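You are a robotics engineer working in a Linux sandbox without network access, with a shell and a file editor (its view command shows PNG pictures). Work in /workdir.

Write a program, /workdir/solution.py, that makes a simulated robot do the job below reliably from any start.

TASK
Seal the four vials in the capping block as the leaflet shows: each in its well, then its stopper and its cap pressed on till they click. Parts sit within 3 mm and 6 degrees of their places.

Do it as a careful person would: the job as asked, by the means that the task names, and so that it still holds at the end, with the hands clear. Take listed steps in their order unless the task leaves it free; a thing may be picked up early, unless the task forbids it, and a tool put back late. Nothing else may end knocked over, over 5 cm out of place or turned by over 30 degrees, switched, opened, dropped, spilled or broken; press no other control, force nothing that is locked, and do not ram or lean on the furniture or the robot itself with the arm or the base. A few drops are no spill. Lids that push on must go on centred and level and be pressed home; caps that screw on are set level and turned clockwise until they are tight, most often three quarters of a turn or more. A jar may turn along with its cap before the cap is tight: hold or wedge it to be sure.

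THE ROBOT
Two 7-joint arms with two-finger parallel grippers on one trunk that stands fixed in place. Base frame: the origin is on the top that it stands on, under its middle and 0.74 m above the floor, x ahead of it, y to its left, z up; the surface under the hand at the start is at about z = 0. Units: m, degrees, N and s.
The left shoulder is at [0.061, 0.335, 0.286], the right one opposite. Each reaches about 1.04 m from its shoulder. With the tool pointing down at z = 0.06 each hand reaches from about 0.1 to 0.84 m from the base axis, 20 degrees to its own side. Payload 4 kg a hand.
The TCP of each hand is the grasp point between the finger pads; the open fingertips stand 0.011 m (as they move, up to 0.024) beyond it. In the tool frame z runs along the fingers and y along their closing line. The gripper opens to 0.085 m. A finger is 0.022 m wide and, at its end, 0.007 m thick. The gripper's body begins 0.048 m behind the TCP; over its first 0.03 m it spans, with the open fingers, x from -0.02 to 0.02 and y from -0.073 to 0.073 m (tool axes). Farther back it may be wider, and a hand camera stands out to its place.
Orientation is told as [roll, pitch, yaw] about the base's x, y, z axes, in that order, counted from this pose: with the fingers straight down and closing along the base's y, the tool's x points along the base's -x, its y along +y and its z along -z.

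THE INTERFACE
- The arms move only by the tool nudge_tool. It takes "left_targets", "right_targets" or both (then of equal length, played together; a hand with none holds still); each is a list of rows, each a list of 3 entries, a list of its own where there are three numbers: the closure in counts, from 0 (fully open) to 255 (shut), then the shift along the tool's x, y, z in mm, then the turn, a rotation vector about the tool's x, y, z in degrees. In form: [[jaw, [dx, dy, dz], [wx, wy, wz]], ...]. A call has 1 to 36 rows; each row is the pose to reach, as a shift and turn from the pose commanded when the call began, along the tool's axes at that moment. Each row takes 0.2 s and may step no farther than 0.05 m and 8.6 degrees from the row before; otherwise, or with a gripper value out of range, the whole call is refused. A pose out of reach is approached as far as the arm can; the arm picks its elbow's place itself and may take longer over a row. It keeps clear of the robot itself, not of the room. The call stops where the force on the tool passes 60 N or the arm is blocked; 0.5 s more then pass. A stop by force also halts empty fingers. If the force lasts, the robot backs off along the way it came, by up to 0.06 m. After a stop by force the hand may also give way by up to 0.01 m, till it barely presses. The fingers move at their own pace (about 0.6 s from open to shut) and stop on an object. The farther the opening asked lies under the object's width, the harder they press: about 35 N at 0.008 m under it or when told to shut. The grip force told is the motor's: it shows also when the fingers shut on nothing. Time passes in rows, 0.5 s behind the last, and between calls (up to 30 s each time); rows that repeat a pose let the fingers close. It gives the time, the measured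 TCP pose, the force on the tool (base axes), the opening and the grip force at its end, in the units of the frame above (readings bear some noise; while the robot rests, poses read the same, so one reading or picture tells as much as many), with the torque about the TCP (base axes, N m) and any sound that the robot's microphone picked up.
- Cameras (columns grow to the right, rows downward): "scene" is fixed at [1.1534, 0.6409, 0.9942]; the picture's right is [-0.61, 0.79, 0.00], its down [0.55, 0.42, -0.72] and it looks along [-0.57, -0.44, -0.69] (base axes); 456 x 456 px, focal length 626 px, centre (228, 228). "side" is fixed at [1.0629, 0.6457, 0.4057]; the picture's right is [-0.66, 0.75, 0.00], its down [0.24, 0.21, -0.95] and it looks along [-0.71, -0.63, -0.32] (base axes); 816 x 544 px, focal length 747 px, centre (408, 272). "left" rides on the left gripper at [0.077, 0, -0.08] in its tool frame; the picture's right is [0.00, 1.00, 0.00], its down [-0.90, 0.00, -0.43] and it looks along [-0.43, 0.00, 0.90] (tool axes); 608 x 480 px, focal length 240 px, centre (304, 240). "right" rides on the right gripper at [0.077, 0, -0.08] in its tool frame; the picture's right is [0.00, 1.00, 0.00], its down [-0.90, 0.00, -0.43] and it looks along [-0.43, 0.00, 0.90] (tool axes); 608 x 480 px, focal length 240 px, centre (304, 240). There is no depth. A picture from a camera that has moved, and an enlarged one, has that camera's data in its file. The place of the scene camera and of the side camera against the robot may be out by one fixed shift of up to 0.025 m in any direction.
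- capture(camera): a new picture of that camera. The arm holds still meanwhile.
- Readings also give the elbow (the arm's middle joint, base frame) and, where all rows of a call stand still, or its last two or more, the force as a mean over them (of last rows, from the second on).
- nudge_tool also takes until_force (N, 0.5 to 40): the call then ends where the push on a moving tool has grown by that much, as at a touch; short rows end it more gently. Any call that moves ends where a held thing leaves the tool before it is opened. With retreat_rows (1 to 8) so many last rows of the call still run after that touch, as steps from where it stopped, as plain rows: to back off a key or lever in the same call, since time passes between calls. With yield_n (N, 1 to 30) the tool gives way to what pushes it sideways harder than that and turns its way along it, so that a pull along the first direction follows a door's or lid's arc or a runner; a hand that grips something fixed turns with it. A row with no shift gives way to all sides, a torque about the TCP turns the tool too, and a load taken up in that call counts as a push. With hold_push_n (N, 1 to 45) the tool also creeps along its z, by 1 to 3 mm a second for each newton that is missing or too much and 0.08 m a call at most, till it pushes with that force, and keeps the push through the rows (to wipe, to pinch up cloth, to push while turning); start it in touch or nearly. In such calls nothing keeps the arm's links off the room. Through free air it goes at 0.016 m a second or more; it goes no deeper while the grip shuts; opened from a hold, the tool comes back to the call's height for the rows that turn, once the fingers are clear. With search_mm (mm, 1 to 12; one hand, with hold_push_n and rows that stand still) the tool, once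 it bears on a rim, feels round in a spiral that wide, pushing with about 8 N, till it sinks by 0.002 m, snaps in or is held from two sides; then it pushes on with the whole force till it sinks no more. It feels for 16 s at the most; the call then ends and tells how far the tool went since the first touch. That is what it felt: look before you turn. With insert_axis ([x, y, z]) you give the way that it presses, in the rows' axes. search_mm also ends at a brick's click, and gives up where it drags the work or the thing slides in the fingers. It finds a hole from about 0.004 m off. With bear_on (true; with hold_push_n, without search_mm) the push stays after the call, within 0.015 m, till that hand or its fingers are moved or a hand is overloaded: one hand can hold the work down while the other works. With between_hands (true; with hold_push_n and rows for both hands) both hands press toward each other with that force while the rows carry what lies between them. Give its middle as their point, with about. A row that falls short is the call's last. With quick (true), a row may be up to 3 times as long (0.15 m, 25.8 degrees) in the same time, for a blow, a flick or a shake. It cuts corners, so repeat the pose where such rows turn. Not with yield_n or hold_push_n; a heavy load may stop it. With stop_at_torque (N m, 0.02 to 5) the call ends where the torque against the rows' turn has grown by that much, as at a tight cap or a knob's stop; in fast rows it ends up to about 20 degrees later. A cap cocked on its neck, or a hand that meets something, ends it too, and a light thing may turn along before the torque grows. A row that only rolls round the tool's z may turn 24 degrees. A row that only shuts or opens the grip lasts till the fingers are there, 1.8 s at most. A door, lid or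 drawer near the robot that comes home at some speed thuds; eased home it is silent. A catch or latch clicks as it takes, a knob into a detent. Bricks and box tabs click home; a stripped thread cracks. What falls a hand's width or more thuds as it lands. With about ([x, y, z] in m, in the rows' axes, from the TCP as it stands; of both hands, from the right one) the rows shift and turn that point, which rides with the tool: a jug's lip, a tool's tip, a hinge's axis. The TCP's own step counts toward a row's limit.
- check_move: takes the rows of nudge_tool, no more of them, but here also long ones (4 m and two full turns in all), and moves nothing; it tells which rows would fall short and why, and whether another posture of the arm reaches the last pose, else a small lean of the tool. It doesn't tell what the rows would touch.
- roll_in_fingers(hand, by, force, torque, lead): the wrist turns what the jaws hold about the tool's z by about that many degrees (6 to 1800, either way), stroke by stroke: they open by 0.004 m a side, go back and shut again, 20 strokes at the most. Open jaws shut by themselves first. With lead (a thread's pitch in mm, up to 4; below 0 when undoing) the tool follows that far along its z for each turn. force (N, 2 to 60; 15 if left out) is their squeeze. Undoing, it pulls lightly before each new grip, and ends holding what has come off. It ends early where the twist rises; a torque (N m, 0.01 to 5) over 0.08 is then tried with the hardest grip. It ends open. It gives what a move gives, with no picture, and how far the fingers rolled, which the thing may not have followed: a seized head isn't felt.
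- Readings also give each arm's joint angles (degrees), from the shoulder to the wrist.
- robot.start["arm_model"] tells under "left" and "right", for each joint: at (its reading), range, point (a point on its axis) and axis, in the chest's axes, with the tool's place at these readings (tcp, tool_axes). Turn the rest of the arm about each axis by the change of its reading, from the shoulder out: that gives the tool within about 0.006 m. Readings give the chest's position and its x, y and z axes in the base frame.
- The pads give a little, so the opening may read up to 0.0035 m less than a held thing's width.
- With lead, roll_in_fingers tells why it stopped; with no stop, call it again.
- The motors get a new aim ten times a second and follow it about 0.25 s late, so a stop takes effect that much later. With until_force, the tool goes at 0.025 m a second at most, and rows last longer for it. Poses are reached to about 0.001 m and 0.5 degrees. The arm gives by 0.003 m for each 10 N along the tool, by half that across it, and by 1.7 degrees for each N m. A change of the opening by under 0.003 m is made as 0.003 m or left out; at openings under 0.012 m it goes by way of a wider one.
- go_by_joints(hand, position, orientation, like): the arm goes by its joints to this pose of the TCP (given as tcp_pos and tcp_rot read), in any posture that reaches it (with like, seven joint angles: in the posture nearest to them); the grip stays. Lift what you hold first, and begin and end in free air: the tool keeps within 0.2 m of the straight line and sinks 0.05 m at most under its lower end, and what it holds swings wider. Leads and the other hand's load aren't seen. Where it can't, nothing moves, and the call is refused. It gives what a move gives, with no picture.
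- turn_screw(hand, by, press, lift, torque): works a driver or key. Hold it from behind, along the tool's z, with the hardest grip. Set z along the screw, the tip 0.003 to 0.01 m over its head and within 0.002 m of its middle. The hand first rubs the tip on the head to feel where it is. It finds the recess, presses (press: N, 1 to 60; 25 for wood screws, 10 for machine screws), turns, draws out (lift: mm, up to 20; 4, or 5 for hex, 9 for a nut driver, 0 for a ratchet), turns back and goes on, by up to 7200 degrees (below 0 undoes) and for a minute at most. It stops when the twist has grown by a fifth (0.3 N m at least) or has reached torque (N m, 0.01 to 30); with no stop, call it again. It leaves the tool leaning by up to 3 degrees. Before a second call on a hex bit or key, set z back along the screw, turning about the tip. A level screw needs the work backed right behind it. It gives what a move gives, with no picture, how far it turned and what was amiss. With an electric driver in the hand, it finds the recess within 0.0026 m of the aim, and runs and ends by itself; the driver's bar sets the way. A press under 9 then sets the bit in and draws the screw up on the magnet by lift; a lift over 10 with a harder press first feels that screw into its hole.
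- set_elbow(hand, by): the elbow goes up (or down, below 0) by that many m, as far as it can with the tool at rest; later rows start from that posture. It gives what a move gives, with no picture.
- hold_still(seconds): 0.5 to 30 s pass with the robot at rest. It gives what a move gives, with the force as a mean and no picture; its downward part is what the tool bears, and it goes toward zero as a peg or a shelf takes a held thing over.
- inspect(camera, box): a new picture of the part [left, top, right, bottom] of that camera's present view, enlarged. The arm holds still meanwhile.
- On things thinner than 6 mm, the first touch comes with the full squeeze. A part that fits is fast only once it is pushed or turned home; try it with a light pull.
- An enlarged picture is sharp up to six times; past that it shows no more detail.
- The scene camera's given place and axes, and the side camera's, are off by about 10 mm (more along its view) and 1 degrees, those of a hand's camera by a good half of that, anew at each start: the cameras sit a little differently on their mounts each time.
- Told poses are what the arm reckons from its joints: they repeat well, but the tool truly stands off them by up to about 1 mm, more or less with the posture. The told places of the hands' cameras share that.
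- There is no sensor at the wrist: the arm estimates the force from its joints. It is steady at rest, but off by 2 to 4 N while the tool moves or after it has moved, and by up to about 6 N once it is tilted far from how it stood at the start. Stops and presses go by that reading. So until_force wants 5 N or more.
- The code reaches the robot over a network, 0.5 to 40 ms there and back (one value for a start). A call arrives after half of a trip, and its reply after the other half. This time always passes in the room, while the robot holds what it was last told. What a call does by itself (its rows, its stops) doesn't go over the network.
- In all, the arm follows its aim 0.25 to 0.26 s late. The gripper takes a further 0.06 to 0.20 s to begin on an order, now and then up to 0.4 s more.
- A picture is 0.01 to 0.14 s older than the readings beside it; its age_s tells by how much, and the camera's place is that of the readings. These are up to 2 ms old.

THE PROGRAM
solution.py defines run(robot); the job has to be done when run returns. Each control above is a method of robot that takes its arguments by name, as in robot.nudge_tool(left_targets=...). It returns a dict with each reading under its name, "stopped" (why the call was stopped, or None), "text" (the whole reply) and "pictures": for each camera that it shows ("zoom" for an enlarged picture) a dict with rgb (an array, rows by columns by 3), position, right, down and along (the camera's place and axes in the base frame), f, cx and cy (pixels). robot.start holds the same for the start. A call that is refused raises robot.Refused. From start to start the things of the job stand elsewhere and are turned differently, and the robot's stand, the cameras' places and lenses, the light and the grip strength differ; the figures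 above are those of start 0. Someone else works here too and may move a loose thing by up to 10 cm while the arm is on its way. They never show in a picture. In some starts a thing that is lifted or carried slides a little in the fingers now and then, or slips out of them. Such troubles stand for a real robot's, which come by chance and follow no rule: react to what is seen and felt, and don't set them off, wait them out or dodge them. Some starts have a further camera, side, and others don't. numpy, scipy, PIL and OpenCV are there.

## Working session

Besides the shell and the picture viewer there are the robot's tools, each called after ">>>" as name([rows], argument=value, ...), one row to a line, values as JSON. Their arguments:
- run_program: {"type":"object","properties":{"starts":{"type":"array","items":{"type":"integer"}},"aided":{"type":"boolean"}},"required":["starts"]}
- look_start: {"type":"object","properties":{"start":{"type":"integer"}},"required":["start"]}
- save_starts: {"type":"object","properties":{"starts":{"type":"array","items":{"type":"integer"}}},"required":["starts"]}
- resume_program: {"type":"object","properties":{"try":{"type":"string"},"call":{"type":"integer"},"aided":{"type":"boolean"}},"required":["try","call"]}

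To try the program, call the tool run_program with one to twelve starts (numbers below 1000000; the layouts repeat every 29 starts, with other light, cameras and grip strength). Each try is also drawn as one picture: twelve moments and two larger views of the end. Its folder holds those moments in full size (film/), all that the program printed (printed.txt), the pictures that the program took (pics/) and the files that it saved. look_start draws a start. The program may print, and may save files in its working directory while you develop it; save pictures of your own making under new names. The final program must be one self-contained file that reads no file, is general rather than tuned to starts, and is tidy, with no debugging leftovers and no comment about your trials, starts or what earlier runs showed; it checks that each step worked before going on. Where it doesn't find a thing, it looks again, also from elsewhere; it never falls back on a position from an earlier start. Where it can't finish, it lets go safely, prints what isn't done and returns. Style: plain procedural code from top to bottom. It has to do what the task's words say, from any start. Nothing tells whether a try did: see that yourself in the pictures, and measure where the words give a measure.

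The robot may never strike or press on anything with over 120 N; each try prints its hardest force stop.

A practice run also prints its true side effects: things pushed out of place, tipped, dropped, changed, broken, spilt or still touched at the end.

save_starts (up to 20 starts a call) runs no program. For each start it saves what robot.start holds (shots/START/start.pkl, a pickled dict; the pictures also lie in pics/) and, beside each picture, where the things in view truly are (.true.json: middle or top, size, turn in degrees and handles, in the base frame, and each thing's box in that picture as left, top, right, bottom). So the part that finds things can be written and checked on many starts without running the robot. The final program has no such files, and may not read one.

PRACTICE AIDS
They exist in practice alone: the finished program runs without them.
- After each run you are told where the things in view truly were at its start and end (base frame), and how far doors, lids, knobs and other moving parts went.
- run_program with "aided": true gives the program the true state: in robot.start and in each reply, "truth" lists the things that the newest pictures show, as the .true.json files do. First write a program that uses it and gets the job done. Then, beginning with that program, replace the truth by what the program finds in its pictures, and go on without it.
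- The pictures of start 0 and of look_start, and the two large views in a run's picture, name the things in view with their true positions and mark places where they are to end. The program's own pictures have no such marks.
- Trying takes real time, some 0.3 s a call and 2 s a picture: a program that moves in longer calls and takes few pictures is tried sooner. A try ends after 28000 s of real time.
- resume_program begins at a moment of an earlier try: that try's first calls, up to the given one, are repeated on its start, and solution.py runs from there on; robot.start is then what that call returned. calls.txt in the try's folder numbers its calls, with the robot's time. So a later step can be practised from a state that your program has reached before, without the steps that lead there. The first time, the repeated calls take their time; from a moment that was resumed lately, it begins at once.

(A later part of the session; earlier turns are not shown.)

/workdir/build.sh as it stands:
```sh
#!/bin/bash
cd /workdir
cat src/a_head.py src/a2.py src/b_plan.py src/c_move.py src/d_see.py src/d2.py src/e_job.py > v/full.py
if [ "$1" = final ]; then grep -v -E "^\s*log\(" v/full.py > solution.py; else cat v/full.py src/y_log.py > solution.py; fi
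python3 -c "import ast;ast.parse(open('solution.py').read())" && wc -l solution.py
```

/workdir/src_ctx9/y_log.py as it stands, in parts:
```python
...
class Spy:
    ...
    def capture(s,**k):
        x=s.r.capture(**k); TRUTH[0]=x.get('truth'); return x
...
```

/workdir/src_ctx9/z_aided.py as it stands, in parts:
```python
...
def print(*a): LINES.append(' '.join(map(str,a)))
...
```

>>> run_program(starts=[455,456,457,458,459,460,461,462,463,464,465,466], aided=true)

```text
start 455: the program ran to its end; ended at 518 s after 434 calls; force stops 0; side effects: none; picture: runs/047_start455/film.png
truly, at the start (base frame, m): vial capping block middle [0.237, -0.432, 0.013], turned -90.0 degrees; large clear vial middle [0.168, -0.044, 0.044], turned -100.0 degrees; small amber vial middle [0.341, -0.343, 0.035], turned 174.0 degrees; small amber vial middle [0.094, -0.238, 0.035], turned 124.0 degrees; large clear vial middle [0.307, -0.185, 0.044], turned 33.0 degrees; orange vial stopper middle [0.158, -0.337, 0.006], turned 110.0 degrees; blue vial cap middle [0.361, -0.446, 0.007], turned 65.0 degrees; black vial stopper middle [0.21, -0.126, 0.006], turned 108.0 degrees; red vial cap middle [0.167, -0.772, 0.007], turned 179.0 degrees; black vial stopper middle [0.122, -0.637, 0.006], turned -98.0 degrees; red vial cap middle [0.141, -0.425, 0.007], turned -168.0 degrees; orange vial stopper middle [0.219, -0.607, 0.006], turned -164.0 degrees; blue vial cap middle [0.072, -0.766, 0.007], turned -74.0 degrees; vial sealing leaflet middle [0.554, -0.506, 0.133], turned -83.0 degrees; cracked brown pump rotor middle [0.37, 0.015, 0.018], turned -90.0 degrees; syrup pump leaflet middle [0.549, 0.195, 0.133], turned -90.0 degrees
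truly, at the end (base frame, m): vial capping block middle [0.237, -0.432, 0.013], turned -90.0 degrees; large clear vial middle [0.237, -0.533, 0.05], turned 140.0 degrees; small amber vial middle [0.236, -0.398, 0.041], turned 159.0 degrees; small amber vial middle [0.237, -0.465, 0.041], turned 4.0 degrees; large clear vial middle [0.236, -0.33, 0.05], turned 26.0 degrees; orange vial stopper middle [0.236, -0.33, 0.092], turned 88.0 degrees; blue vial cap middle [0.236, -0.33, 0.094], turned 141.0 degrees; black vial stopper middle [0.236, -0.398, 0.074], turned 94.0 degrees; red vial cap middle [0.236, -0.398, 0.076], turned -83.0 degrees; black vial stopper middle [0.237, -0.465, 0.074], turned -60.0 degrees; red vial cap middle [0.237, -0.465, 0.076], turned -153.0 degrees; orange vial stopper middle [0.237, -0.533, 0.092], turned -149.0 degrees; blue vial cap middle [0.237, -0.533, 0.094], turned -37.0 degrees; vial sealing leaflet middle [0.554, -0.506, 0.133], turned -83.0 degrees
All four vials are sealed.

start 456: the program ran to its end; ended at 407 s after 363 calls; force stops 0; side effects: none; picture: runs/047_start456/film.png
truly, at the start (base frame, m): vial capping block middle [0.221, -0.033, 0.013], turned -86.0 degrees; large clear vial middle [0.158, 0.204, 0.044], turned -76.0 degrees; small amber vial middle [0.229, 0.326, 0.035], turned -148.0 degrees; small amber vial middle [0.323, 0.022, 0.035], turned -170.0 degrees; large clear vial middle [0.393, 0.31, 0.044], turned 16.0 degrees; orange vial stopper middle [0.412, 0.034, 0.006], turned 117.0 degrees; blue vial cap middle [0.318, -0.324, 0.007], turned -85.0 degrees; black vial stopper middle [0.336, -0.091, 0.006], turned 105.0 degrees; red vial cap middle [0.34,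 -0.199, 0.007], turned 95.0 degrees; black vial stopper middle [0.326, -0.043, 0.006], turned -176.0 degrees; red vial cap middle [-0.017, -0.154, 0.007], turned -171.0 degrees; orange vial stopper middle [0.199, -0.222, 0.006], turned -135.0 degrees; blue vial cap middle [0.173, -0.285, 0.007], turned 143.0 degrees; vial sealing leaflet middle [0.554, 0.008, 0.133], turned -87.0 degrees
truly, at the end (base frame, m): vial capping block middle [0.221, -0.033, 0.013], turned -86.0 degrees; large clear vial middle [0.215, 0.069, 0.05], turned -91.0 degrees; small amber vial middle [0.219, 0.0, 0.041], turned -163.0 degrees; small amber vial middle [0.223, -0.068, 0.041], turned -162.0 degrees; large clear vial middle [0.228, -0.136, 0.05], turned -52.0 degrees; orange vial stopper middle [0.215, 0.069, 0.092], turned 139.0 degrees; blue vial cap middle [0.228, -0.136, 0.094], turned -86.0 degrees; black vial stopper middle [0.223, -0.068, 0.074], turned 120.0 degrees; red vial cap middle [0.223, -0.068, 0.076], turned 84.0 degrees; black vial stopper middle [0.219, 0.0, 0.074], turned -161.0 degrees; red vial cap middle [0.219, 0.0, 0.076], turned -126.0 degrees; orange vial stopper middle [0.228, -0.136, 0.092], turned -126.0 degrees; blue vial cap middle [0.215, 0.069, 0.094], turned 152.0 degrees; syrup pump leaflet middle [0.549, 0.595, 0.133], turned -90.0 degrees; brass pump nut middle [0.37, 0.635, 0.007], turned 180.0 degrees; brass pump nut middle [0.37, 0.575, 0.007], turned 180.0 degrees
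All four vials are sealed.

start 457: the program ran to its end; ended at 378 s after 351 calls; force stops 0; side effects: none; picture: runs/047_start457/film.png
truly, at the start (base frame, m): vial capping block middle [0.2, -0.025, 0.013], turned -90.0 degrees; large clear vial middle [0.348, 0.201, 0.044], turned -126.0 degrees; small amber vial middle [0.246, 0.22, 0.035], turned -127.0 degrees; small amber vial middle [0.289, 0.12, 0.035], turned 59.0 degrees; large clear vial middle [0.067, 0.216, 0.044], turned 8.0 degrees; orange vial stopper middle [0.258, -0.258, 0.006], turned -138.0 degrees; blue vial cap middle [0.363, -0.224, 0.007], turned 51.0 degrees; black vial stopper middle [0.12, -0.008, 0.006], turned 47.0 degrees; red vial cap middle [0.318, -0.056, 0.007], turned 121.0 degrees; black vial stopper middle [0.273, -0.13, 0.006], turned -1.0 degrees; red vial cap middle [0.005, -0.1, 0.007], turned -116.0 degrees; orange vial stopper middle [0.086, 0.112, 0.006], turned -175.0 degrees; blue vial cap middle [0.194, -0.373, 0.007], turned -166.0 degrees; vial sealing leaflet middle [0.545, -0.074, 0.133], turned -98.0 degrees
truly, at the end (base frame, m): vial capping block middle [0.2, -0.025, 0.013], turned -90.0 degrees; large clear vial middle [0.201, 0.077, 0.05], turned -119.0 degrees; small amber vial middle [0.2, -0.059, 0.041], turned -135.0 degrees; small amber vial middle [0.201, 0.009, 0.041], turned 52.0 degrees; large clear vial middle [0.2, -0.128, 0.05], turned -142.0 degrees; orange vial stopper middle [0.2, -0.128, 0.092], turned -138.0 degrees; blue vial cap middle [0.2, -0.128, 0.096], turned 36.0 degrees; black vial stopper middle [0.201, 0.009, 0.074], turned 34.0 degrees; red vial cap middle [0.2, -0.059, 0.076],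 turned 106.0 degrees; black vial stopper middle [0.2, -0.059, 0.074], turned 5.0 degrees; red vial cap middle [0.201, 0.009, 0.076], turned -86.0 degrees; orange vial stopper middle [0.201, 0.077, 0.092], turned 169.0 degrees; blue vial cap middle [0.201, 0.077, 0.094], turned 179.0 degrees; syrup pump leaflet middle [0.549, 0.595, 0.133], turned -90.0 degrees; brass pump nut middle [0.37, 0.635, 0.007], turned 180.0 degrees
All four vials are sealed.

start 458: the program ran to its end; ended at 400 s after 369 calls; force stops 0; side effects: none; picture: runs/047_start458/film.png
truly, at the start (base frame, m): vial capping block middle [0.205, -0.006, 0.013], turned -97.0 degrees; large clear vial middle [0.295, 0.198, 0.044], turned 139.0 degrees; small amber vial middle [0.072, 0.23, 0.035], turned 121.0 degrees; small amber vial middle [0.344, 0.03, 0.035], turned 17.0 degrees; large clear vial middle [0.087, 0.096, 0.044], turned -139.0 degrees; orange vial stopper middle [0.083, -0.112, 0.006], turned 125.0 degrees; blue vial cap middle [0.286, -0.409, 0.007], turned 59.0 degrees; black vial stopper middle [0.304, -0.187, 0.006], turned 93.0 degrees; red vial cap middle [0.385, -0.045, 0.007], turned -174.0 degrees; black vial stopper middle [0.332, -0.239, 0.006], turned 144.0 degrees; red vial cap middle [0.097, -0.031, 0.007], turned 106.0 degrees; orange vial stopper middle [0.322, -0.12, 0.006], turned 16.0 degrees; blue vial cap middle [0.121, -0.235, 0.007], turned -63.0 degrees; vial sealing leaflet middle [0.554, 0.006, 0.133], turned -82.0 degrees
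truly, at the end (base frame, m): vial capping block middle [0.205, -0.006, 0.013], turned -97.0 degrees; large clear vial middle [0.218, 0.095, 0.05], turned 140.0 degrees; small amber vial middle [0.201, -0.04, 0.041], turned -36.0 degrees; small amber vial middle [0.209, 0.028, 0.041], turned 32.0 degrees; large clear vial middle [0.193, -0.108, 0.05], turned -161.0 degrees; orange vial stopper middle [0.193, -0.108, 0.092], turned 139.0 degrees; blue vial cap middle [0.193, -0.108, 0.096], turned 66.0 degrees; black vial stopper middle [0.201, -0.04, 0.074], turned 84.0 degrees; red vial cap middle [0.201, -0.04, 0.076], turned 164.0 degrees; black vial stopper middle [0.209, 0.028, 0.074], turned -164.0 degrees; red vial cap middle [0.209, 0.028, 0.076], turned 143.0 degrees; orange vial stopper middle [0.218, 0.095, 0.092], turned 47.0 degrees; blue vial cap middle [0.218, 0.095, 0.094], turned -70.0 degrees; syrup pump leaflet middle [0.549, 0.595, 0.133], turned -90.0 degrees; brass pump nut middle [0.37, 0.635, 0.007], turned 180.0 degrees; white pump rotor middle [0.37, 0.505, 0.018], turned -90.0 degrees
All four vials are sealed.

start 459: the program ran to its end; ended at 376 s after 348 calls; force stops 0; side effects: none; picture: runs/047_start459/film.png
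truly, at the start (base frame, m): vial capping block middle [0.38, 0.108, 0.013], turned -178.0 degrees; large clear vial middle [0.475, -0.061, 0.044], turned -143.0 degrees; small amber vial middle [0.298, -0.03, 0.035], turned 89.0 degrees; small amber vial middle [0.702, -0.058, 0.035], turned -132.0 degrees; large clear vial middle [0.607, 0.238, 0.044], turned 85.0 degrees; orange vial stopper middle [0.558, 0.158, 0.006], turned 8.0 degrees; blue vial cap middle [0.087, 0.09, 0.007], turned -138.0 degrees; black vial stopper middle [0.508, 0.033, 0.006], turned 96.0 degrees; red vial cap middle [0.181, 0.205, 0.007], turned 137.0 degrees; black vial stopper middle [0.319, 0.202, 0.006], turned -125.0 degrees; red vial cap middle [0.231, -0.068, 0.007], turned 101.0 degrees; orange vial stopper middle [0.399, -0.038, 0.006], turned -103.0 degrees; blue vial cap middle [0.433, 0.026, 0.007], turned 74.0 degrees; vial sealing leaflet middle [0.411, -0.226, 0.133], turned 175.0 degrees
truly, at the end (base frame, m): vial capping block middle [0.38, 0.108, 0.013], turned -178.0 degrees; large clear vial middle [0.482, 0.112, 0.05], turned -128.0 degrees; small amber vial middle [0.414, 0.11, 0.041], turned 111.0 degrees; small amber vial middle [0.346, 0.108, 0.041], turned -116.0 degrees; large clear vial middle [0.278, 0.105, 0.05], turned 49.0 degrees; orange vial stopper middle [0.482, 0.112, 0.092], turned 9.0 degrees; blue vial cap middle [0.278, 0.105, 0.094], turned -160.0 degrees; black vial stopper middle [0.346, 0.108, 0.074], turned 103.0 degrees; red vial cap middle [0.414, 0.11, 0.076], turned 107.0 degrees; black vial stopper middle [0.414, 0.11, 0.074], turned -140.0 degrees; red vial cap middle [0.346, 0.108, 0.078], turned 101.0 degrees; orange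 vial stopper middle [0.278, 0.105, 0.092], turned -80.0 degrees; blue vial cap middle [0.482, 0.112, 0.094], turned 74.0 degrees
All four vials are sealed.

start 460: the program ran to its end; ended at 519 s after 445 calls; force stops 0; side effects: none; picture: runs/047_start460/film.png
truly, at the start (base frame, m): vial capping block middle [0.214, -0.416, 0.013], turned -87.0 degrees; large clear vial middle [0.213, -0.175, 0.044], turned 86.0 degrees; small amber vial middle [0.363, -0.326, 0.035], turned 149.0 degrees; small amber vial middle [0.099, -0.103, 0.035], turned 161.0 degrees; large clear vial middle [0.353, -0.253, 0.044], turned 3.0 degrees; orange vial stopper middle [0.084, -0.422, 0.006], turned 45.0 degrees; blue vial cap middle [0.109, -0.694, 0.007], turned -129.0 degrees; black vial stopper middle [-0.032, -0.323, 0.006], turned 166.0 degrees; red vial cap middle [0.361, -0.667, 0.007], turned 58.0 degrees; black vial stopper middle [0.171, -0.721, 0.006], turned -102.0 degrees; red vial cap middle [0.287, -0.651, 0.007], turned 34.0 degrees; orange vial stopper middle [0.204, -0.628, 0.006], turned -11.0 degrees; blue vial cap middle [0.23, -0.764, 0.007], turned 4.0 degrees; cracked brown pump rotor middle [0.37, 0.015, 0.018], turned -90.0 degrees; white pump rotor middle [0.37, 0.105, 0.018], turned -90.0 degrees; white pump rotor middle [0.2, 0.03, 0.018], turned -90.0 degrees
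truly, at the end (base frame, m): vial capping block middle [0.214, -0.416, 0.013], turned -87.0 degrees; large clear vial middle [0.209, -0.314, 0.05], turned 153.0 degrees; small amber vial middle [0.211, -0.382, 0.041], turned 64.0 degrees; small amber vial middle [0.216, -0.45, 0.041], turned 18.0 degrees; large clear vial middle [0.219, -0.518, 0.05], turned -42.0 degrees; orange vial stopper middle [0.209, -0.314, 0.092], turned 132.0 degrees; blue vial cap middle [0.209, -0.314, 0.094], turned -62.0 degrees; black vial stopper middle [0.211, -0.382, 0.074], turned -98.0 degrees; red vial cap middle [0.211, -0.382, 0.076], turned 134.0 degrees; black vial stopper middle [0.216, -0.45, 0.074], turned -65.0 degrees; red vial cap middle [0.216, -0.45, 0.076], turned 50.0 degrees; orange vial stopper middle [0.219, -0.518, 0.092], turned 4.0 degrees; blue vial cap middle [0.219, -0.518, 0.094], turned 18.0 degrees
All four vials are sealed.

start 461: the program ran to its end; ended at 384 s after 350 calls; force stops 0; side effects: none; picture: runs/047_start461/film.png
truly, at the start (base frame, m): vial capping block middle [0.2, -0.025, 0.013], turned -90.0 degrees; large clear vial middle [0.32, 0.163, 0.044], turned -138.0 degrees; small amber vial middle [0.198, 0.243, 0.035], turned -164.0 degrees; small amber vial middle [0.14, 0.17, 0.035], turned 141.0 degrees; large clear vial middle [0.347, 0.283, 0.044], turned -65.0 degrees; orange vial stopper middle [0.105, 0.076, 0.006], turned -84.0 degrees; blue vial cap middle [0.336, -0.131, 0.007], turned -40.0 degrees; black vial stopper middle [0.273, 0.311, 0.006], turned 120.0 degrees; red vial cap middle [0.384, 0.012, 0.007], turned 37.0 degrees; black vial stopper middle [0.126, -0.18, 0.006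], turned -68.0 degrees; red vial cap middle [0.054, -0.091, 0.007], turned 159.0 degrees; orange vial stopper middle [0.31, -0.039, 0.006], turned 145.0 degrees; blue vial cap middle [0.288, 0.035, 0.007], turned -155.0 degrees; vial sealing leaflet middle [0.536, -0.051, 0.133], turned -92.0 degrees; cracked brown pump rotor middle [0.37, 0.415, 0.018], turned -90.0 degrees
truly, at the end (base frame, m): vial capping block middle [0.2, -0.025, 0.013], turned -90.0 degrees; large clear vial middle [0.2, 0.077, 0.05], turned -133.0 degrees; small amber vial middle [0.2, 0.009, 0.041], turned -171.0 degrees; small amber vial middle [0.201, -0.059, 0.041], turned 118.0 degrees; large clear vial middle [0.2, -0.127, 0.05], turned -125.0 degrees; orange vial stopper middle [0.2, 0.077, 0.092], turned -99.0 degrees; blue vial cap middle [0.2, 0.077, 0.094], turned -2.0 degrees; black vial stopper middle [0.2, 0.009, 0.074], turned 115.0 degrees; red vial cap middle [0.2, 0.009, 0.078], turned 57.0 degrees; black vial stopper middle [0.201, -0.059, 0.074], turned -76.0 degrees; red vial cap middle [0.201, -0.059, 0.076], turned -179.0 degrees; orange vial stopper middle [0.2, -0.127, 0.092], turned 130.0 degrees; blue vial cap middle [0.2, -0.127, 0.094], turned 178.0 degrees; syrup pump leaflet middle [0.549, 0.595, 0.133], turned -90.0 degrees; brass pump nut middle [0.37, 0.635, 0.007], turned 180.0 degrees; brass pump nut middle [0.37, 0.575, 0.007], turned 180.0 degrees
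All four vials are sealed.

start 462: the program ran to its end; ended at 408 s after 379 calls; force stops 0; side effects: none; picture: runs/047_start462/film.png
truly, at the start (base frame, m): vial capping block middle [0.375, 0.1, 0.013], turned -180.0 degrees; large clear vial middle [0.575, 0.077, 0.044], turned -9.0 degrees; small amber vial middle [0.611, -0.056, 0.035], turned 128.0 degrees; small amber vial middle [0.598, 0.293, 0.035], turned 135.0 degrees; large clear vial middle [0.739, 0.054, 0.044], turned -130.0 degrees; orange vial stopper middle [0.192, 0.048, 0.006], turned -32.0 degrees; blue vial cap middle [0.45, -0.048, 0.007], turned -85.0 degrees; black vial stopper middle [0.306, 0.024, 0.006], turned 157.0 degrees; red vial cap middle [0.176, -0.046, 0.007], turned 48.0 degrees; black vial stopper middle [0.461, 0.245, 0.006], turned 155.0 degrees; red vial cap middle [0.321, 0.185, 0.007], turned 63.0 degrees; orange vial stopper middle [0.041, 0.098, 0.006], turned -56.0 degrees; blue vial cap middle [0.422, 0.173, 0.007], turned 7.0 degrees; vial sealing leaflet middle [0.443, -0.251, 0.133], turned -172.0 degrees
truly, at the end (base frame, m): vial capping block middle [0.375, 0.1, 0.013], turned -180.0 degrees; large clear vial middle [0.477, 0.1, 0.05], turned -19.0 degrees; small amber vial middle [0.409, 0.101, 0.041], turned 133.0 degrees; small amber vial middle [0.341, 0.101, 0.041], turned 96.0 degrees; large clear vial middle [0.273, 0.101, 0.05], turned -123.0 degrees; orange vial stopper middle [0.477, 0.1, 0.092], turned 7.0 degrees; blue vial cap middle [0.477, 0.1, 0.096], turned -78.0 degrees; black vial stopper middle [0.341, 0.101, 0.074], turned 156.0 degrees; red vial cap middle [0.341, 0.101, 0.076], turned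 32.0 degrees; black vial stopper middle [0.409, 0.101, 0.074], turned 132.0 degrees; red vial cap middle [0.409, 0.101, 0.076], turned 48.0 degrees; orange vial stopper middle [0.273, 0.101, 0.092], turned -86.0 degrees; blue vial cap middle [0.272, 0.1, 0.096], turned 15.0 degrees
All four vials are sealed.

start 463: the program ran to its end; ended at 450 s after 381 calls; force stops 0; side effects: none; picture: runs/047_start463/film.png
truly, at the start (base frame, m): vial capping block middle [0.127, 0.112, 0.013], turned 100.0 degrees; large clear vial middle [0.34, 0.136, 0.044], turned -126.0 degrees; small amber vial middle [0.264, 0.419, 0.035], turned 146.0 degrees; small amber vial middle [0.248, 0.208, 0.035], turned -89.0 degrees; large clear vial middle [0.103, 0.425, 0.044], turned 7.0 degrees; orange vial stopper middle [0.262, 0.344, 0.006], turned 21.0 degrees; blue vial cap middle [0.32, -0.287, 0.007], turned -31.0 degrees; black vial stopper middle [0.133, -0.162, 0.006], turned 172.0 degrees; red vial cap middle [0.247, -0.096, 0.007], turned -83.0 degrees; black vial stopper middle [0.302, -0.062, 0.006], turned 127.0 degrees; red vial cap middle [0.182, -0.313, 0.007], turned 172.0 degrees; orange vial stopper middle [0.373, 0.029, 0.006], turned 28.0 degrees; blue vial cap middle [0.298, 0.028, 0.007], turned -147.0 degrees; vial sealing leaflet middle [0.524, 0.136, 0.133], turned -85.0 degrees; cracked brown pump rotor middle [0.37, 0.515, 0.018], turned -90.0 degrees
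truly, at the end (base frame, m): vial capping block middle [0.127, 0.112, 0.013], turned 100.0 degrees; large clear vial middle [0.144, 0.012, 0.05], turned -179.0 degrees; small amber vial middle [0.133, 0.078, 0.041], turned 146.0 degrees; small amber vial middle [0.12, 0.146, 0.041], turned -74.0 degrees; large clear vial middle [0.109, 0.212, 0.05], turned 167.0 degrees; orange vial stopper middle [0.109, 0.212, 0.092], turned 28.0 degrees; blue vial cap middle [0.144, 0.012, 0.094], turned -39.0 degrees; black vial stopper middle [0.133, 0.078, 0.074], turned -179.0 degrees; red vial cap middle [0.133, 0.078, 0.076], turned -91.0 degrees; black vial stopper middle [0.12, 0.146, 0.074], turned 165.0 degrees; red vial cap middle [0.12, 0.146, 0.076], turned 142.0 degrees; orange vial stopper middle [0.144, 0.012, 0.092], turned 58.0 degrees; syrup pump leaflet middle [0.549, 0.695, 0.133], turned -90.0 degrees; white pump rotor middle [0.37, 0.605, 0.018], turned -90.0 degrees; brass pump nut middle [0.37, 0.675, 0.007], turned 180.0 degrees; cracked brown pump rotor middle [0.37, 0.515, 0.018], turned -90.0 degrees
All four vials are sealed.

start 464: the program ran to its end; ended at 383 s after 357 calls; force stops 0; side effects: none; picture: runs/047_start464/film.png
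truly, at the start (base frame, m): vial capping block middle [0.375, 0.1, 0.013], turned -180.0 degrees; large clear vial middle [0.501, -0.038, 0.044], turned 48.0 degrees; small amber vial middle [0.576, 0.259, 0.035], turned 58.0 degrees; small amber vial middle [0.699, 0.227, 0.035], turned 179.0 degrees; large clear vial middle [0.713, -0.037, 0.044], turned -5.0 degrees; orange vial stopper middle [0.517, 0.18, 0.006], turned 51.0 degrees; blue vial cap middle [0.27, -0.052, 0.007], turned -53.0 degrees; black vial stopper middle [0.134, -0.035, 0.006], turned 95.0 degrees; red vial cap middle [0.27, 0.203, 0.007], turned 113.0 degrees; black vial stopper middle [0.073, 0.067, 0.006], turned -173.0 degrees; red vial cap middle [0.184, 0.105, 0.007], turned 78.0 degrees; orange vial stopper middle [0.012, -0.083, 0.006], turned 58.0 degrees; blue vial cap middle [0.406, 0.195, 0.007], turned -58.0 degrees; vial sealing leaflet middle [0.39, -0.241, 0.133], turned -174.0 degrees
truly, at the end (base frame, m): vial capping block middle [0.375, 0.1, 0.013], turned 180.0 degrees; large clear vial middle [0.477, 0.1, 0.05], turned 56.0 degrees; small amber vial middle [0.409, 0.101, 0.041], turned 28.0 degrees; small amber vial middle [0.341, 0.1, 0.041], turned 148.0 degrees; large clear vial middle [0.273, 0.1, 0.05], turned 25.0 degrees; orange vial stopper middle [0.477, 0.1, 0.092], turned 46.0 degrees; blue vial cap middle [0.273, 0.1, 0.094], turned -45.0 degrees; black vial stopper middle [0.409, 0.101, 0.074], turned 140.0 degrees; red vial cap middle [0.409, 0.101, 0.076], turned 97.0 degrees; black vial stopper middle [0.341, 0.1, 0.074], turned 161.0 degrees; red vial cap middle [0.341, 0.101, 0.078], turned 63.0 degrees; orange vial stopper middle [0.273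, 0.1, 0.092], turned 111.0 degrees; blue vial cap middle [0.477, 0.1, 0.094], turned -66.0 degrees
All four vials are sealed.

start 465: the program ran to its end; ended at 373 s after 350 calls; force stops 0; side effects: none; picture: runs/047_start465/film.png
truly, at the start (base frame, m): vial capping block middle [0.363, 0.098, 0.013], turned -178.0 degrees; large clear vial middle [0.627, 0.076, 0.044], turned 127.0 degrees; small amber vial middle [0.422, 0.199, 0.035], turned 82.0 degrees; small amber vial middle [0.746, 0.237, 0.035], turned 70.0 degrees; large clear vial middle [0.727, 0.021, 0.044], turned 11.0 degrees; orange vial stopper middle [0.337, 0.184, 0.006], turned 167.0 degrees; blue vial cap middle [0.402, -0.058, 0.007], turned -104.0 degrees; black vial stopper middle [0.495, -0.097, 0.006], turned -61.0 degrees; red vial cap middle [0.24, -0.042, 0.007], turned -108.0 degrees; black vial stopper middle [0.175, 0.126, 0.006], turned 19.0 degrees; red vial cap middle [0.138, -0.041, 0.007], turned 121.0 degrees; orange vial stopper middle [0.091, 0.118, 0.006], turned 128.0 degrees; blue vial cap middle [0.256, 0.203, 0.007], turned 160.0 degrees; vial sealing leaflet middle [0.428, -0.25, 0.133], turned 174.0 degrees
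truly, at the end (base frame, m): vial capping block middle [0.363, 0.098, 0.013], turned -178.0 degrees; large clear vial middle [0.465, 0.101, 0.05], turned 125.0 degrees; small amber vial middle [0.329, 0.098, 0.041], turned 60.0 degrees; small amber vial middle [0.397, 0.1, 0.041], turned 42.0 degrees; large clear vial middle [0.261, 0.096, 0.05], turned 19.0 degrees; orange vial stopper middle [0.465, 0.101, 0.092], turned 168.0 degrees; blue vial cap middle [0.261, 0.096, 0.094], turned -74.0 degrees; black vial stopper middle [0.397, 0.1, 0.074], turned -55.0 degrees; red vial cap middle [0.397, 0.1, 0.076], turned -116.0 degrees; black vial stopper middle [0.329, 0.098, 0.074], turned 3.0 degrees; red vial cap middle [0.329, 0.098, 0.076], turned 105.0 degrees; orange vial stopper middle [0.261, 0.096, 0.092], turned 104.0 degrees; blue vial cap middle [0.465, 0.101, 0.094], turned 138.0 degrees
All four vials are sealed.

start 466: the program ran to its end; ended at 436 s after 374 calls; force stops 0; side effects: none; picture: runs/047_start466/film.png
truly, at the start (base frame, m): vial capping block middle [0.136, 0.033, 0.013], turned 80.0 degrees; large clear vial middle [0.198, 0.351, 0.044], turned 51.0 degrees; small amber vial middle [0.247, 0.019, 0.035], turned 10.0 degrees; small amber vial middle [0.372, 0.407, 0.035], turned -80.0 degrees; large clear vial middle [0.049, 0.432, 0.044], turned 5.0 degrees; orange vial stopper middle [0.244, 0.198, 0.006], turned 138.0 degrees; blue vial cap middle [0.228, -0.271, 0.007], turned 90.0 degrees; black vial stopper middle [0.173, 0.275, 0.006], turned 114.0 degrees; red vial cap middle [0.385, 0.135, 0.007], turned 149.0 degrees; black vial stopper middle [0.021, 0.14, 0.006], turned 32.0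 degrees; red vial cap middle [0.291, -0.125, 0.007], turned -118.0 degrees; orange vial stopper middle [0.28, 0.088, 0.006], turned 139.0 degrees; blue vial cap middle [0.365, -0.149, 0.007], turned -120.0 degrees; vial sealing leaflet middle [0.543, 0.152, 0.133], turned -91.0 degrees; cracked brown pump rotor middle [0.37, 0.515, 0.018], turned -90.0 degrees; white pump rotor middle [0.37, 0.605, 0.018], turned -90.0 degrees
truly, at the end (base frame, m): vial capping block middle [0.136, 0.033, 0.013], turned 80.0 degrees; large clear vial middle [0.155, 0.134, 0.05], turned 104.0 degrees; small amber vial middle [0.13, 0.0, 0.041], turned -5.0 degrees; small amber vial middle [0.142, 0.067, 0.041], turned -147.0 degrees; large clear vial middle [0.118, -0.068, 0.05], turned -149.0 degrees; orange vial stopper middle [0.155, 0.134, 0.092], turned 151.0 degrees; blue vial cap middle [0.118, -0.068, 0.094], turned 82.0 degrees; black vial stopper middle [0.13, 0.0, 0.074], turned 107.0 degrees; red vial cap middle [0.142, 0.067, 0.076], turned 171.0 degrees; black vial stopper middle [0.142, 0.067, 0.074], turned 17.0 degrees; red vial cap middle [0.13, 0.0, 0.076], turned -91.0 degrees; orange vial stopper middle [0.118, -0.068, 0.092], turned 102.0 degrees; blue vial cap middle [0.155, 0.134, 0.094], turned -65.0 degrees; syrup pump leaflet middle [0.549, 0.695, 0.133], turned -90.0 degrees; white pump rotor middle [0.37, 0.605, 0.018], turned -90.0 degrees; brass pump nut middle [0.37, 0.675, 0.007], turned 180.0 degrees
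All four vials are sealed.
```

View /workdir/runs/047_start463/film.png

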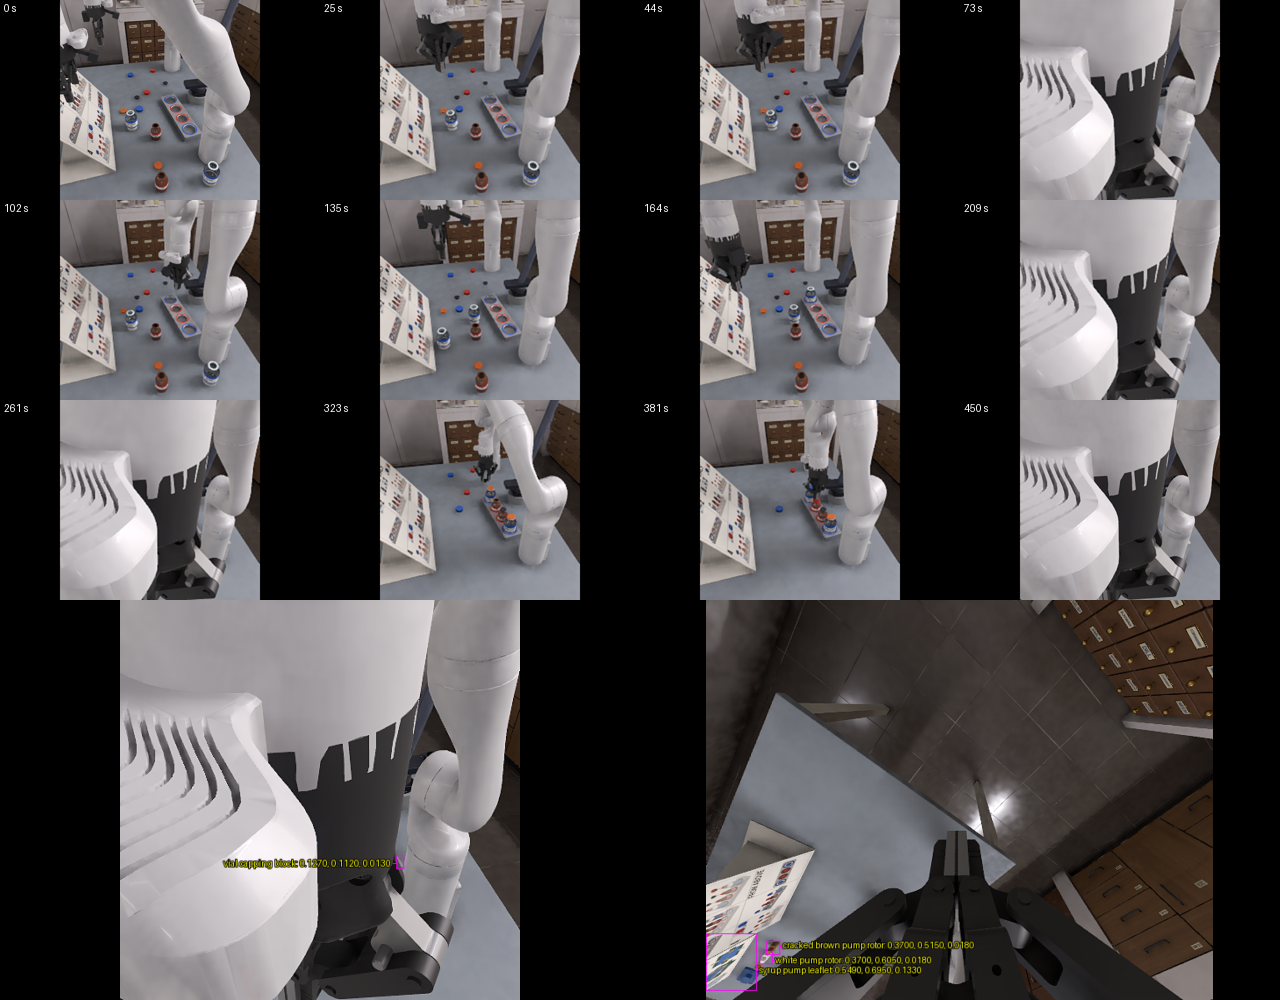

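```bash
cd /workdir && grep -E "PLAN blue|PLAN red|LOWER|PRESSED|snap|NOTE|thud" runs/047_start463/log.txt | sed -E 's/ +/ /g; s/stopped in row.*got//' | cut -c1-150 | tail -18; N=9 python3 an.py 047 | grep -v -E "INHAND|UNTWISTED|PICK [a-z]" | sed -E 's/ +/ /g' | cut -c1-170 | head -50
```

```text
 337.4 l n12 {'until_force': 26} -> [ 0.133 0.078 0.075 105. 0. ] err [ 0.4 -0.7 28.6] F[-0.1, 0.7, 3.8] w0.0000 g28 elb0.063  snap
 PRESSED left -1.39 1
 PLAN blue cap [ 0.321 -0.288] 0 left 0 112.50 105.00 0.32 [0.144 0.011]
 LOWER left 0.30
 360.7 l n12 {'until_force': 26} -> [ 0.144 0.012 0.096 105. 0. ] err [ 0.7 -0.5 29. ] F[-0.1, 1.6, 4.4] w0.0000 g29 elb0.062  snap
 PRESSED left -0.99 1
 PLAN red cap [ 0.246 -0.097] 1 left 0 112.50 105.00 0.76 [0.132 0.078]
 LOWER left 1.00
 381.3 l n12 {'until_force': 26} -> [ 0.133 0.078 0.078 105. 0. ] err [ 0.3 -1.2 29.2] F[-0.8, -0.2, 4.3] w0.0000 g28 elb0.061  snap
 PRESSED left -0.79 1
 PLAN red cap [ 0.181 -0.314] 2 left -12 142.50 112.50 1.68 [0.12 0.146]
 LOWER left 0.70
 410.0 l n12 {'until_force': 26} -> [ 0.118 0.151 0.08 112.5 -12. ] err [ 1.4 -1.9 28.8] F[1.0, 1.8, 5.3] w0.0000 g27 elb0.060  snap
 PRESSED left -1.16 1
 PLAN blue cap [0.298 0.028] 3 right -12 -127.50 157.50 1.75 [0.109 0.212]
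 LOWER right 0.51
 441.3 r n12 {'until_force': 26} -> [ 0.103 0.214 0.098 157.5 -12. ] err [ 0. 1.1 28.7] F[0.7, 0.5, 1.3] w0.0000 g28 elb0.036  snap
 PRESSED right -1.26 1
runs/047_start455 plans 15 checks 0 stock 2 cpu 49
 141 s27 L81 #1 orange stopper [ 0.157 -0.336] None left -24 -180.00 150.00 4. | AGAIN [ 1.58 -0.15] 0.45
 169 s31 L104 #2 red cap [ 0.14 -0.425] None right -33 142.50 112.50 4.78 [ 0.1 | NOTE by outline 0.52 True
runs/047_start456 plans 13 checks 0 stock 3 cpu 27
 345 s66 L343 #11 blue cap [ 0.173 -0.286] 3 left -12 157.50 -165.00 1.21 [0.214 | NOTE by outline 0.52 True
 346 s67 L346 #11 blue cap [ 0.173 -0.286] 3 left -12 157.50 -165.00 1.21 [0.214 | AGAIN [ 1.76 -1.98] 0.05
runs/047_start457 plans 12 checks 0 stock 1 cpu 27
 265 s54 L259 #8 black stopper [ 0.12 -0.009] 1 left -12 172.50 157.50 1.77 [0. | NOTE by outline 0.65 True
 304 s62 L312 #9 blue cap [ 0.363 -0.224] 3 left 0 150.00 135.00 0.26 [ 0.199 - | PRESSED left 0.81 1
runs/047_start458 plans 13 checks 0 stock 1 cpu 33
 195 s43 L177 #5 clear vial [0.087 0.096] 3 right -12 -75.00 -97.50 1.38 [ 0.19 | LOWER right 1.71
runs/047_start459 plans 12 checks 0 stock 1 cpu 30
 150 s29 L109 #2 clear vial [0.607 0.237] 0 left 0 -82.50 -120.00 0.70 [0.278 0 | LOWER left 2.80
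runs/047_start460 plans 19 checks 0 stock 7 cpu 73
 147 s33 L92 #1 orange stopper [ 0.085 -0.423] None right -33 105.00 120.00 5. | AGAIN [-3.43 -2.23] 0.11
 290 s56 L209 #9 amber vial [ 0.362 -0.326] 1 left -12 -112.50 -120.00 1.91 [ 0 | AGAIN [-1.15 -2.41] 0.52
 392 s77 L327 #14 black stopper [ 0.34 -0.58] 1 right -24 135.00 157.50 2.20 [ 0 | NOTE by outline 0.67 True
runs/047_start461 plans 12 checks 0 stock 1 cpu 26
 257 s52 L243 #7 black stopper [0.273 0.311] 1 right 0 -105.00 -112.50 0.78 [0. | LOWER right 1.80
runs/047_start462 plans 13 checks 0 stock 4 cpu 35
 130 s27 L85 #1 clear vial [0.575 0.078] 0 left 0 -90.00 -90.00 0.59 [0.476 0. | AGAIN [3.06 2.29] 0.07
runs/047_start463 plans 14 checks 0 stock 3 cpu 35
 131 s26 L92 #2 clear vial [0.339 0.136] 0 left 0 127.50 30.00 0.94 [0.144 0.0 | AGAIN [-1.8 2.43] 0.09
runs/047_start464 plans 13 checks 0 stock 3 cpu 29
 261 s56 L257 #8 black stopper [0.073 0.067] 1 right -12 -135.00 -157.50 2.77 [ | AGAIN [ 1.65 -3.38] 0.05
runs/047_start465 plans 12 checks 0 stock 1 cpu 28
runs/047_start466 plans 13 checks 0 stock 3 cpu 35
 111 s21 L71 #1 clear vial [0.052 0.431] None left -33 -67.50 135.00 5.70 [0.3 | AGAIN [-2.75 3.32] 0.10
```

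```bash
cd /workdir && tail -6 runs/047_start463/calls.txt; cat > solution.py <<'E'
def run(robot):
    robot.capture(camera='right')
E
```

```text
376 438.9 s nudge_tool
377 441.3 s nudge_tool
378 443.2 s nudge_tool
379 443.2 s check_move
380 446.4 s nudge_tool
381 449.6 s nudge_tool
```

>>> resume_program(try="047_start463", call=378)

```text
start 463: the program ran to its end; ended at 443 s after 1 calls; force stops 0; side effects: none; picture: runs/048_start463/film.png
truly, at the start (base frame, m): vial capping block middle [0.127, 0.112, 0.013], turned 100.0 degrees; large clear vial middle [0.34, 0.136, 0.044], turned -126.0 degrees; small amber vial middle [0.264, 0.419, 0.035], turned 146.0 degrees; small amber vial middle [0.248, 0.208, 0.035], turned -89.0 degrees; large clear vial middle [0.103, 0.425, 0.044], turned 7.0 degrees; orange vial stopper middle [0.262, 0.344, 0.006], turned 21.0 degrees; blue vial cap middle [0.32, -0.287, 0.007], turned -31.0 degrees; black vial stopper middle [0.133, -0.162, 0.006], turned 172.0 degrees; red vial cap middle [0.247, -0.096, 0.007], turned -83.0 degrees; black vial stopper middle [0.302, -0.062, 0.006], turned 127.0 degrees; red vial cap middle [0.182, -0.313, 0.007], turned 172.0 degrees; orange vial stopper middle [0.373, 0.029, 0.006], turned 28.0 degrees; blue vial cap middle [0.298, 0.028, 0.007], turned -147.0 degrees; vial sealing leaflet middle [0.524, 0.136, 0.133], turned -85.0 degrees; cracked brown pump rotor middle [0.37, 0.515, 0.018], turned -90.0 degrees
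truly, at the end (base frame, m): vial capping block middle [0.127, 0.112, 0.013], turned 100.0 degrees; large clear vial middle [0.144, 0.012, 0.05], turned -179.0 degrees; small amber vial middle [0.133, 0.078, 0.041], turned 146.0 degrees; small amber vial middle [0.12, 0.146, 0.041], turned -74.0 degrees; large clear vial middle [0.109, 0.212, 0.05], turned 167.0 degrees; orange vial stopper middle [0.109, 0.212, 0.092], turned 28.0 degrees; blue vial cap middle [0.144, 0.012, 0.094], turned -39.0 degrees; black vial stopper middle [0.133, 0.078, 0.074], turned -179.0 degrees; red vial cap middle [0.133, 0.078, 0.076], turned -91.0 degrees; black vial stopper middle [0.12, 0.146, 0.074], turned 165.0 degrees; red vial cap middle [0.12, 0.146, 0.076], turned 142.0 degrees; orange vial stopper middle [0.144, 0.012, 0.092], turned 58.0 degrees; blue vial cap middle [0.109, 0.212, 0.094], turned 138.0 degrees; white pump rotor middle [0.2, 0.53, 0.018], turned -90.0 degrees; vial sealing leaflet middle [0.524, 0.136, 0.133], turned -85.0 degrees; syrup pump leaflet middle [0.549, 0.695, 0.133], turned -90.0 degrees
```

```bash
cd /workdir && ./build.sh final && awk 'length>120' solution.py | wc -l; grep -n -i -E "log\(|truth|pickle|open\(|start [0-9]|trial|debug|aided|TODO" solution.py | head; python3 - <<'E'
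import ast,re
src=open('/workdir/solution.py').read(); t=ast.parse(src)
names=[n.name for n in t.body if isinstance(n,(ast.FunctionDef,ast.ClassDef))]
for n in t.body:
    if isinstance(n,ast.Assign):
        for x in ast.walk(n.targets[0]):
            if isinstance(x,ast.Name): names.append(x.id)
    if isinstance(n,(ast.Import,ast.ImportFrom)): names+= [a.asname or a.name for a in n.names]
print('unused:',[n for n in names if len(re.findall(r'\b'+n+r'\b',src))<2])
for f in [n for n in ast.walk(t) if isinstance(n,ast.FunctionDef)]:
    st={x.id for x in ast.walk(f) if isinstance(x,ast.Name) and isinstance(x.ctx,ast.Store)}|{a.arg for a in f.args.args}
    ld={x.id for x in ast.walk(f) if isinstance(x,ast.Name) and isinstance(x.ctx,ast.Load)}
    if st-ld-{'_'}: print(f.name,st-ld-{'_'})
E
grep -n "#" solution.py | grep -v -- "-----" | cut -c1-150
```

```text
1609 solution.py
0
797:    return np.log(rgb * np.clip(115 / (np.median(level) + 1), 0.8, 2) / cast + 12)
unused: ['run']
13:# hold: the height at which a part is gripped; profile: its outline as (radius, z), from the foot up.
63:# trait: the mix of log colours in which a thing stands out; on, off: circles (radius, z) on it and beside it;
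64:# least: the share of such a circle that has to stand out; edges: circles (radius, z, half) where its outline is;
65:# sharp: how sharp that has to be if few views show it; red, hue, shade, mottle: the bounds of its colour;
66:# bands: the edges of a vial's label; paint, painted: the colour that shows when it lies, and between which bands.
104:# A pose is [x, y, z, yaw, tilt]. The tilt is about the closing line, so the pads stay upright.
317:        # Beyond the work area anything may stand, such as a leaflet that leans back from it.
376:        # A route is not blamed for the tightness of its own ends.
419:        # A vial is held over the tops of its neighbours, and aside so that it does not hide its well.
687:        # Rows count from the commanded pose, which is not told: keep its estimate near what is measured.
980:            # A wrong sighting may be far out and must count for little, but a camera is never far off its place.
1048:        # Shadows are dark too, but longer than the part in some direction.
1312:    # Glare, shadow or a like background can spoil a part's colours, but its outline still shows.
1446:        # It has snapped on already, and the vial hangs on it by as much as the hand has given way.
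1509:            # On its rim a cap looks alike either way round, but the hand knows how it was left.
```

```bash
cd /workdir && cp solution.py final_v3.py && python3 -c "print([(s,s%29) for s in range(467,479)])"
```

```text
[(467, 3), (468, 4), (469, 5), (470, 6), (471, 7), (472, 8), (473, 9), (474, 10), (475, 11), (476, 12), (477, 13), (478, 14)]
```

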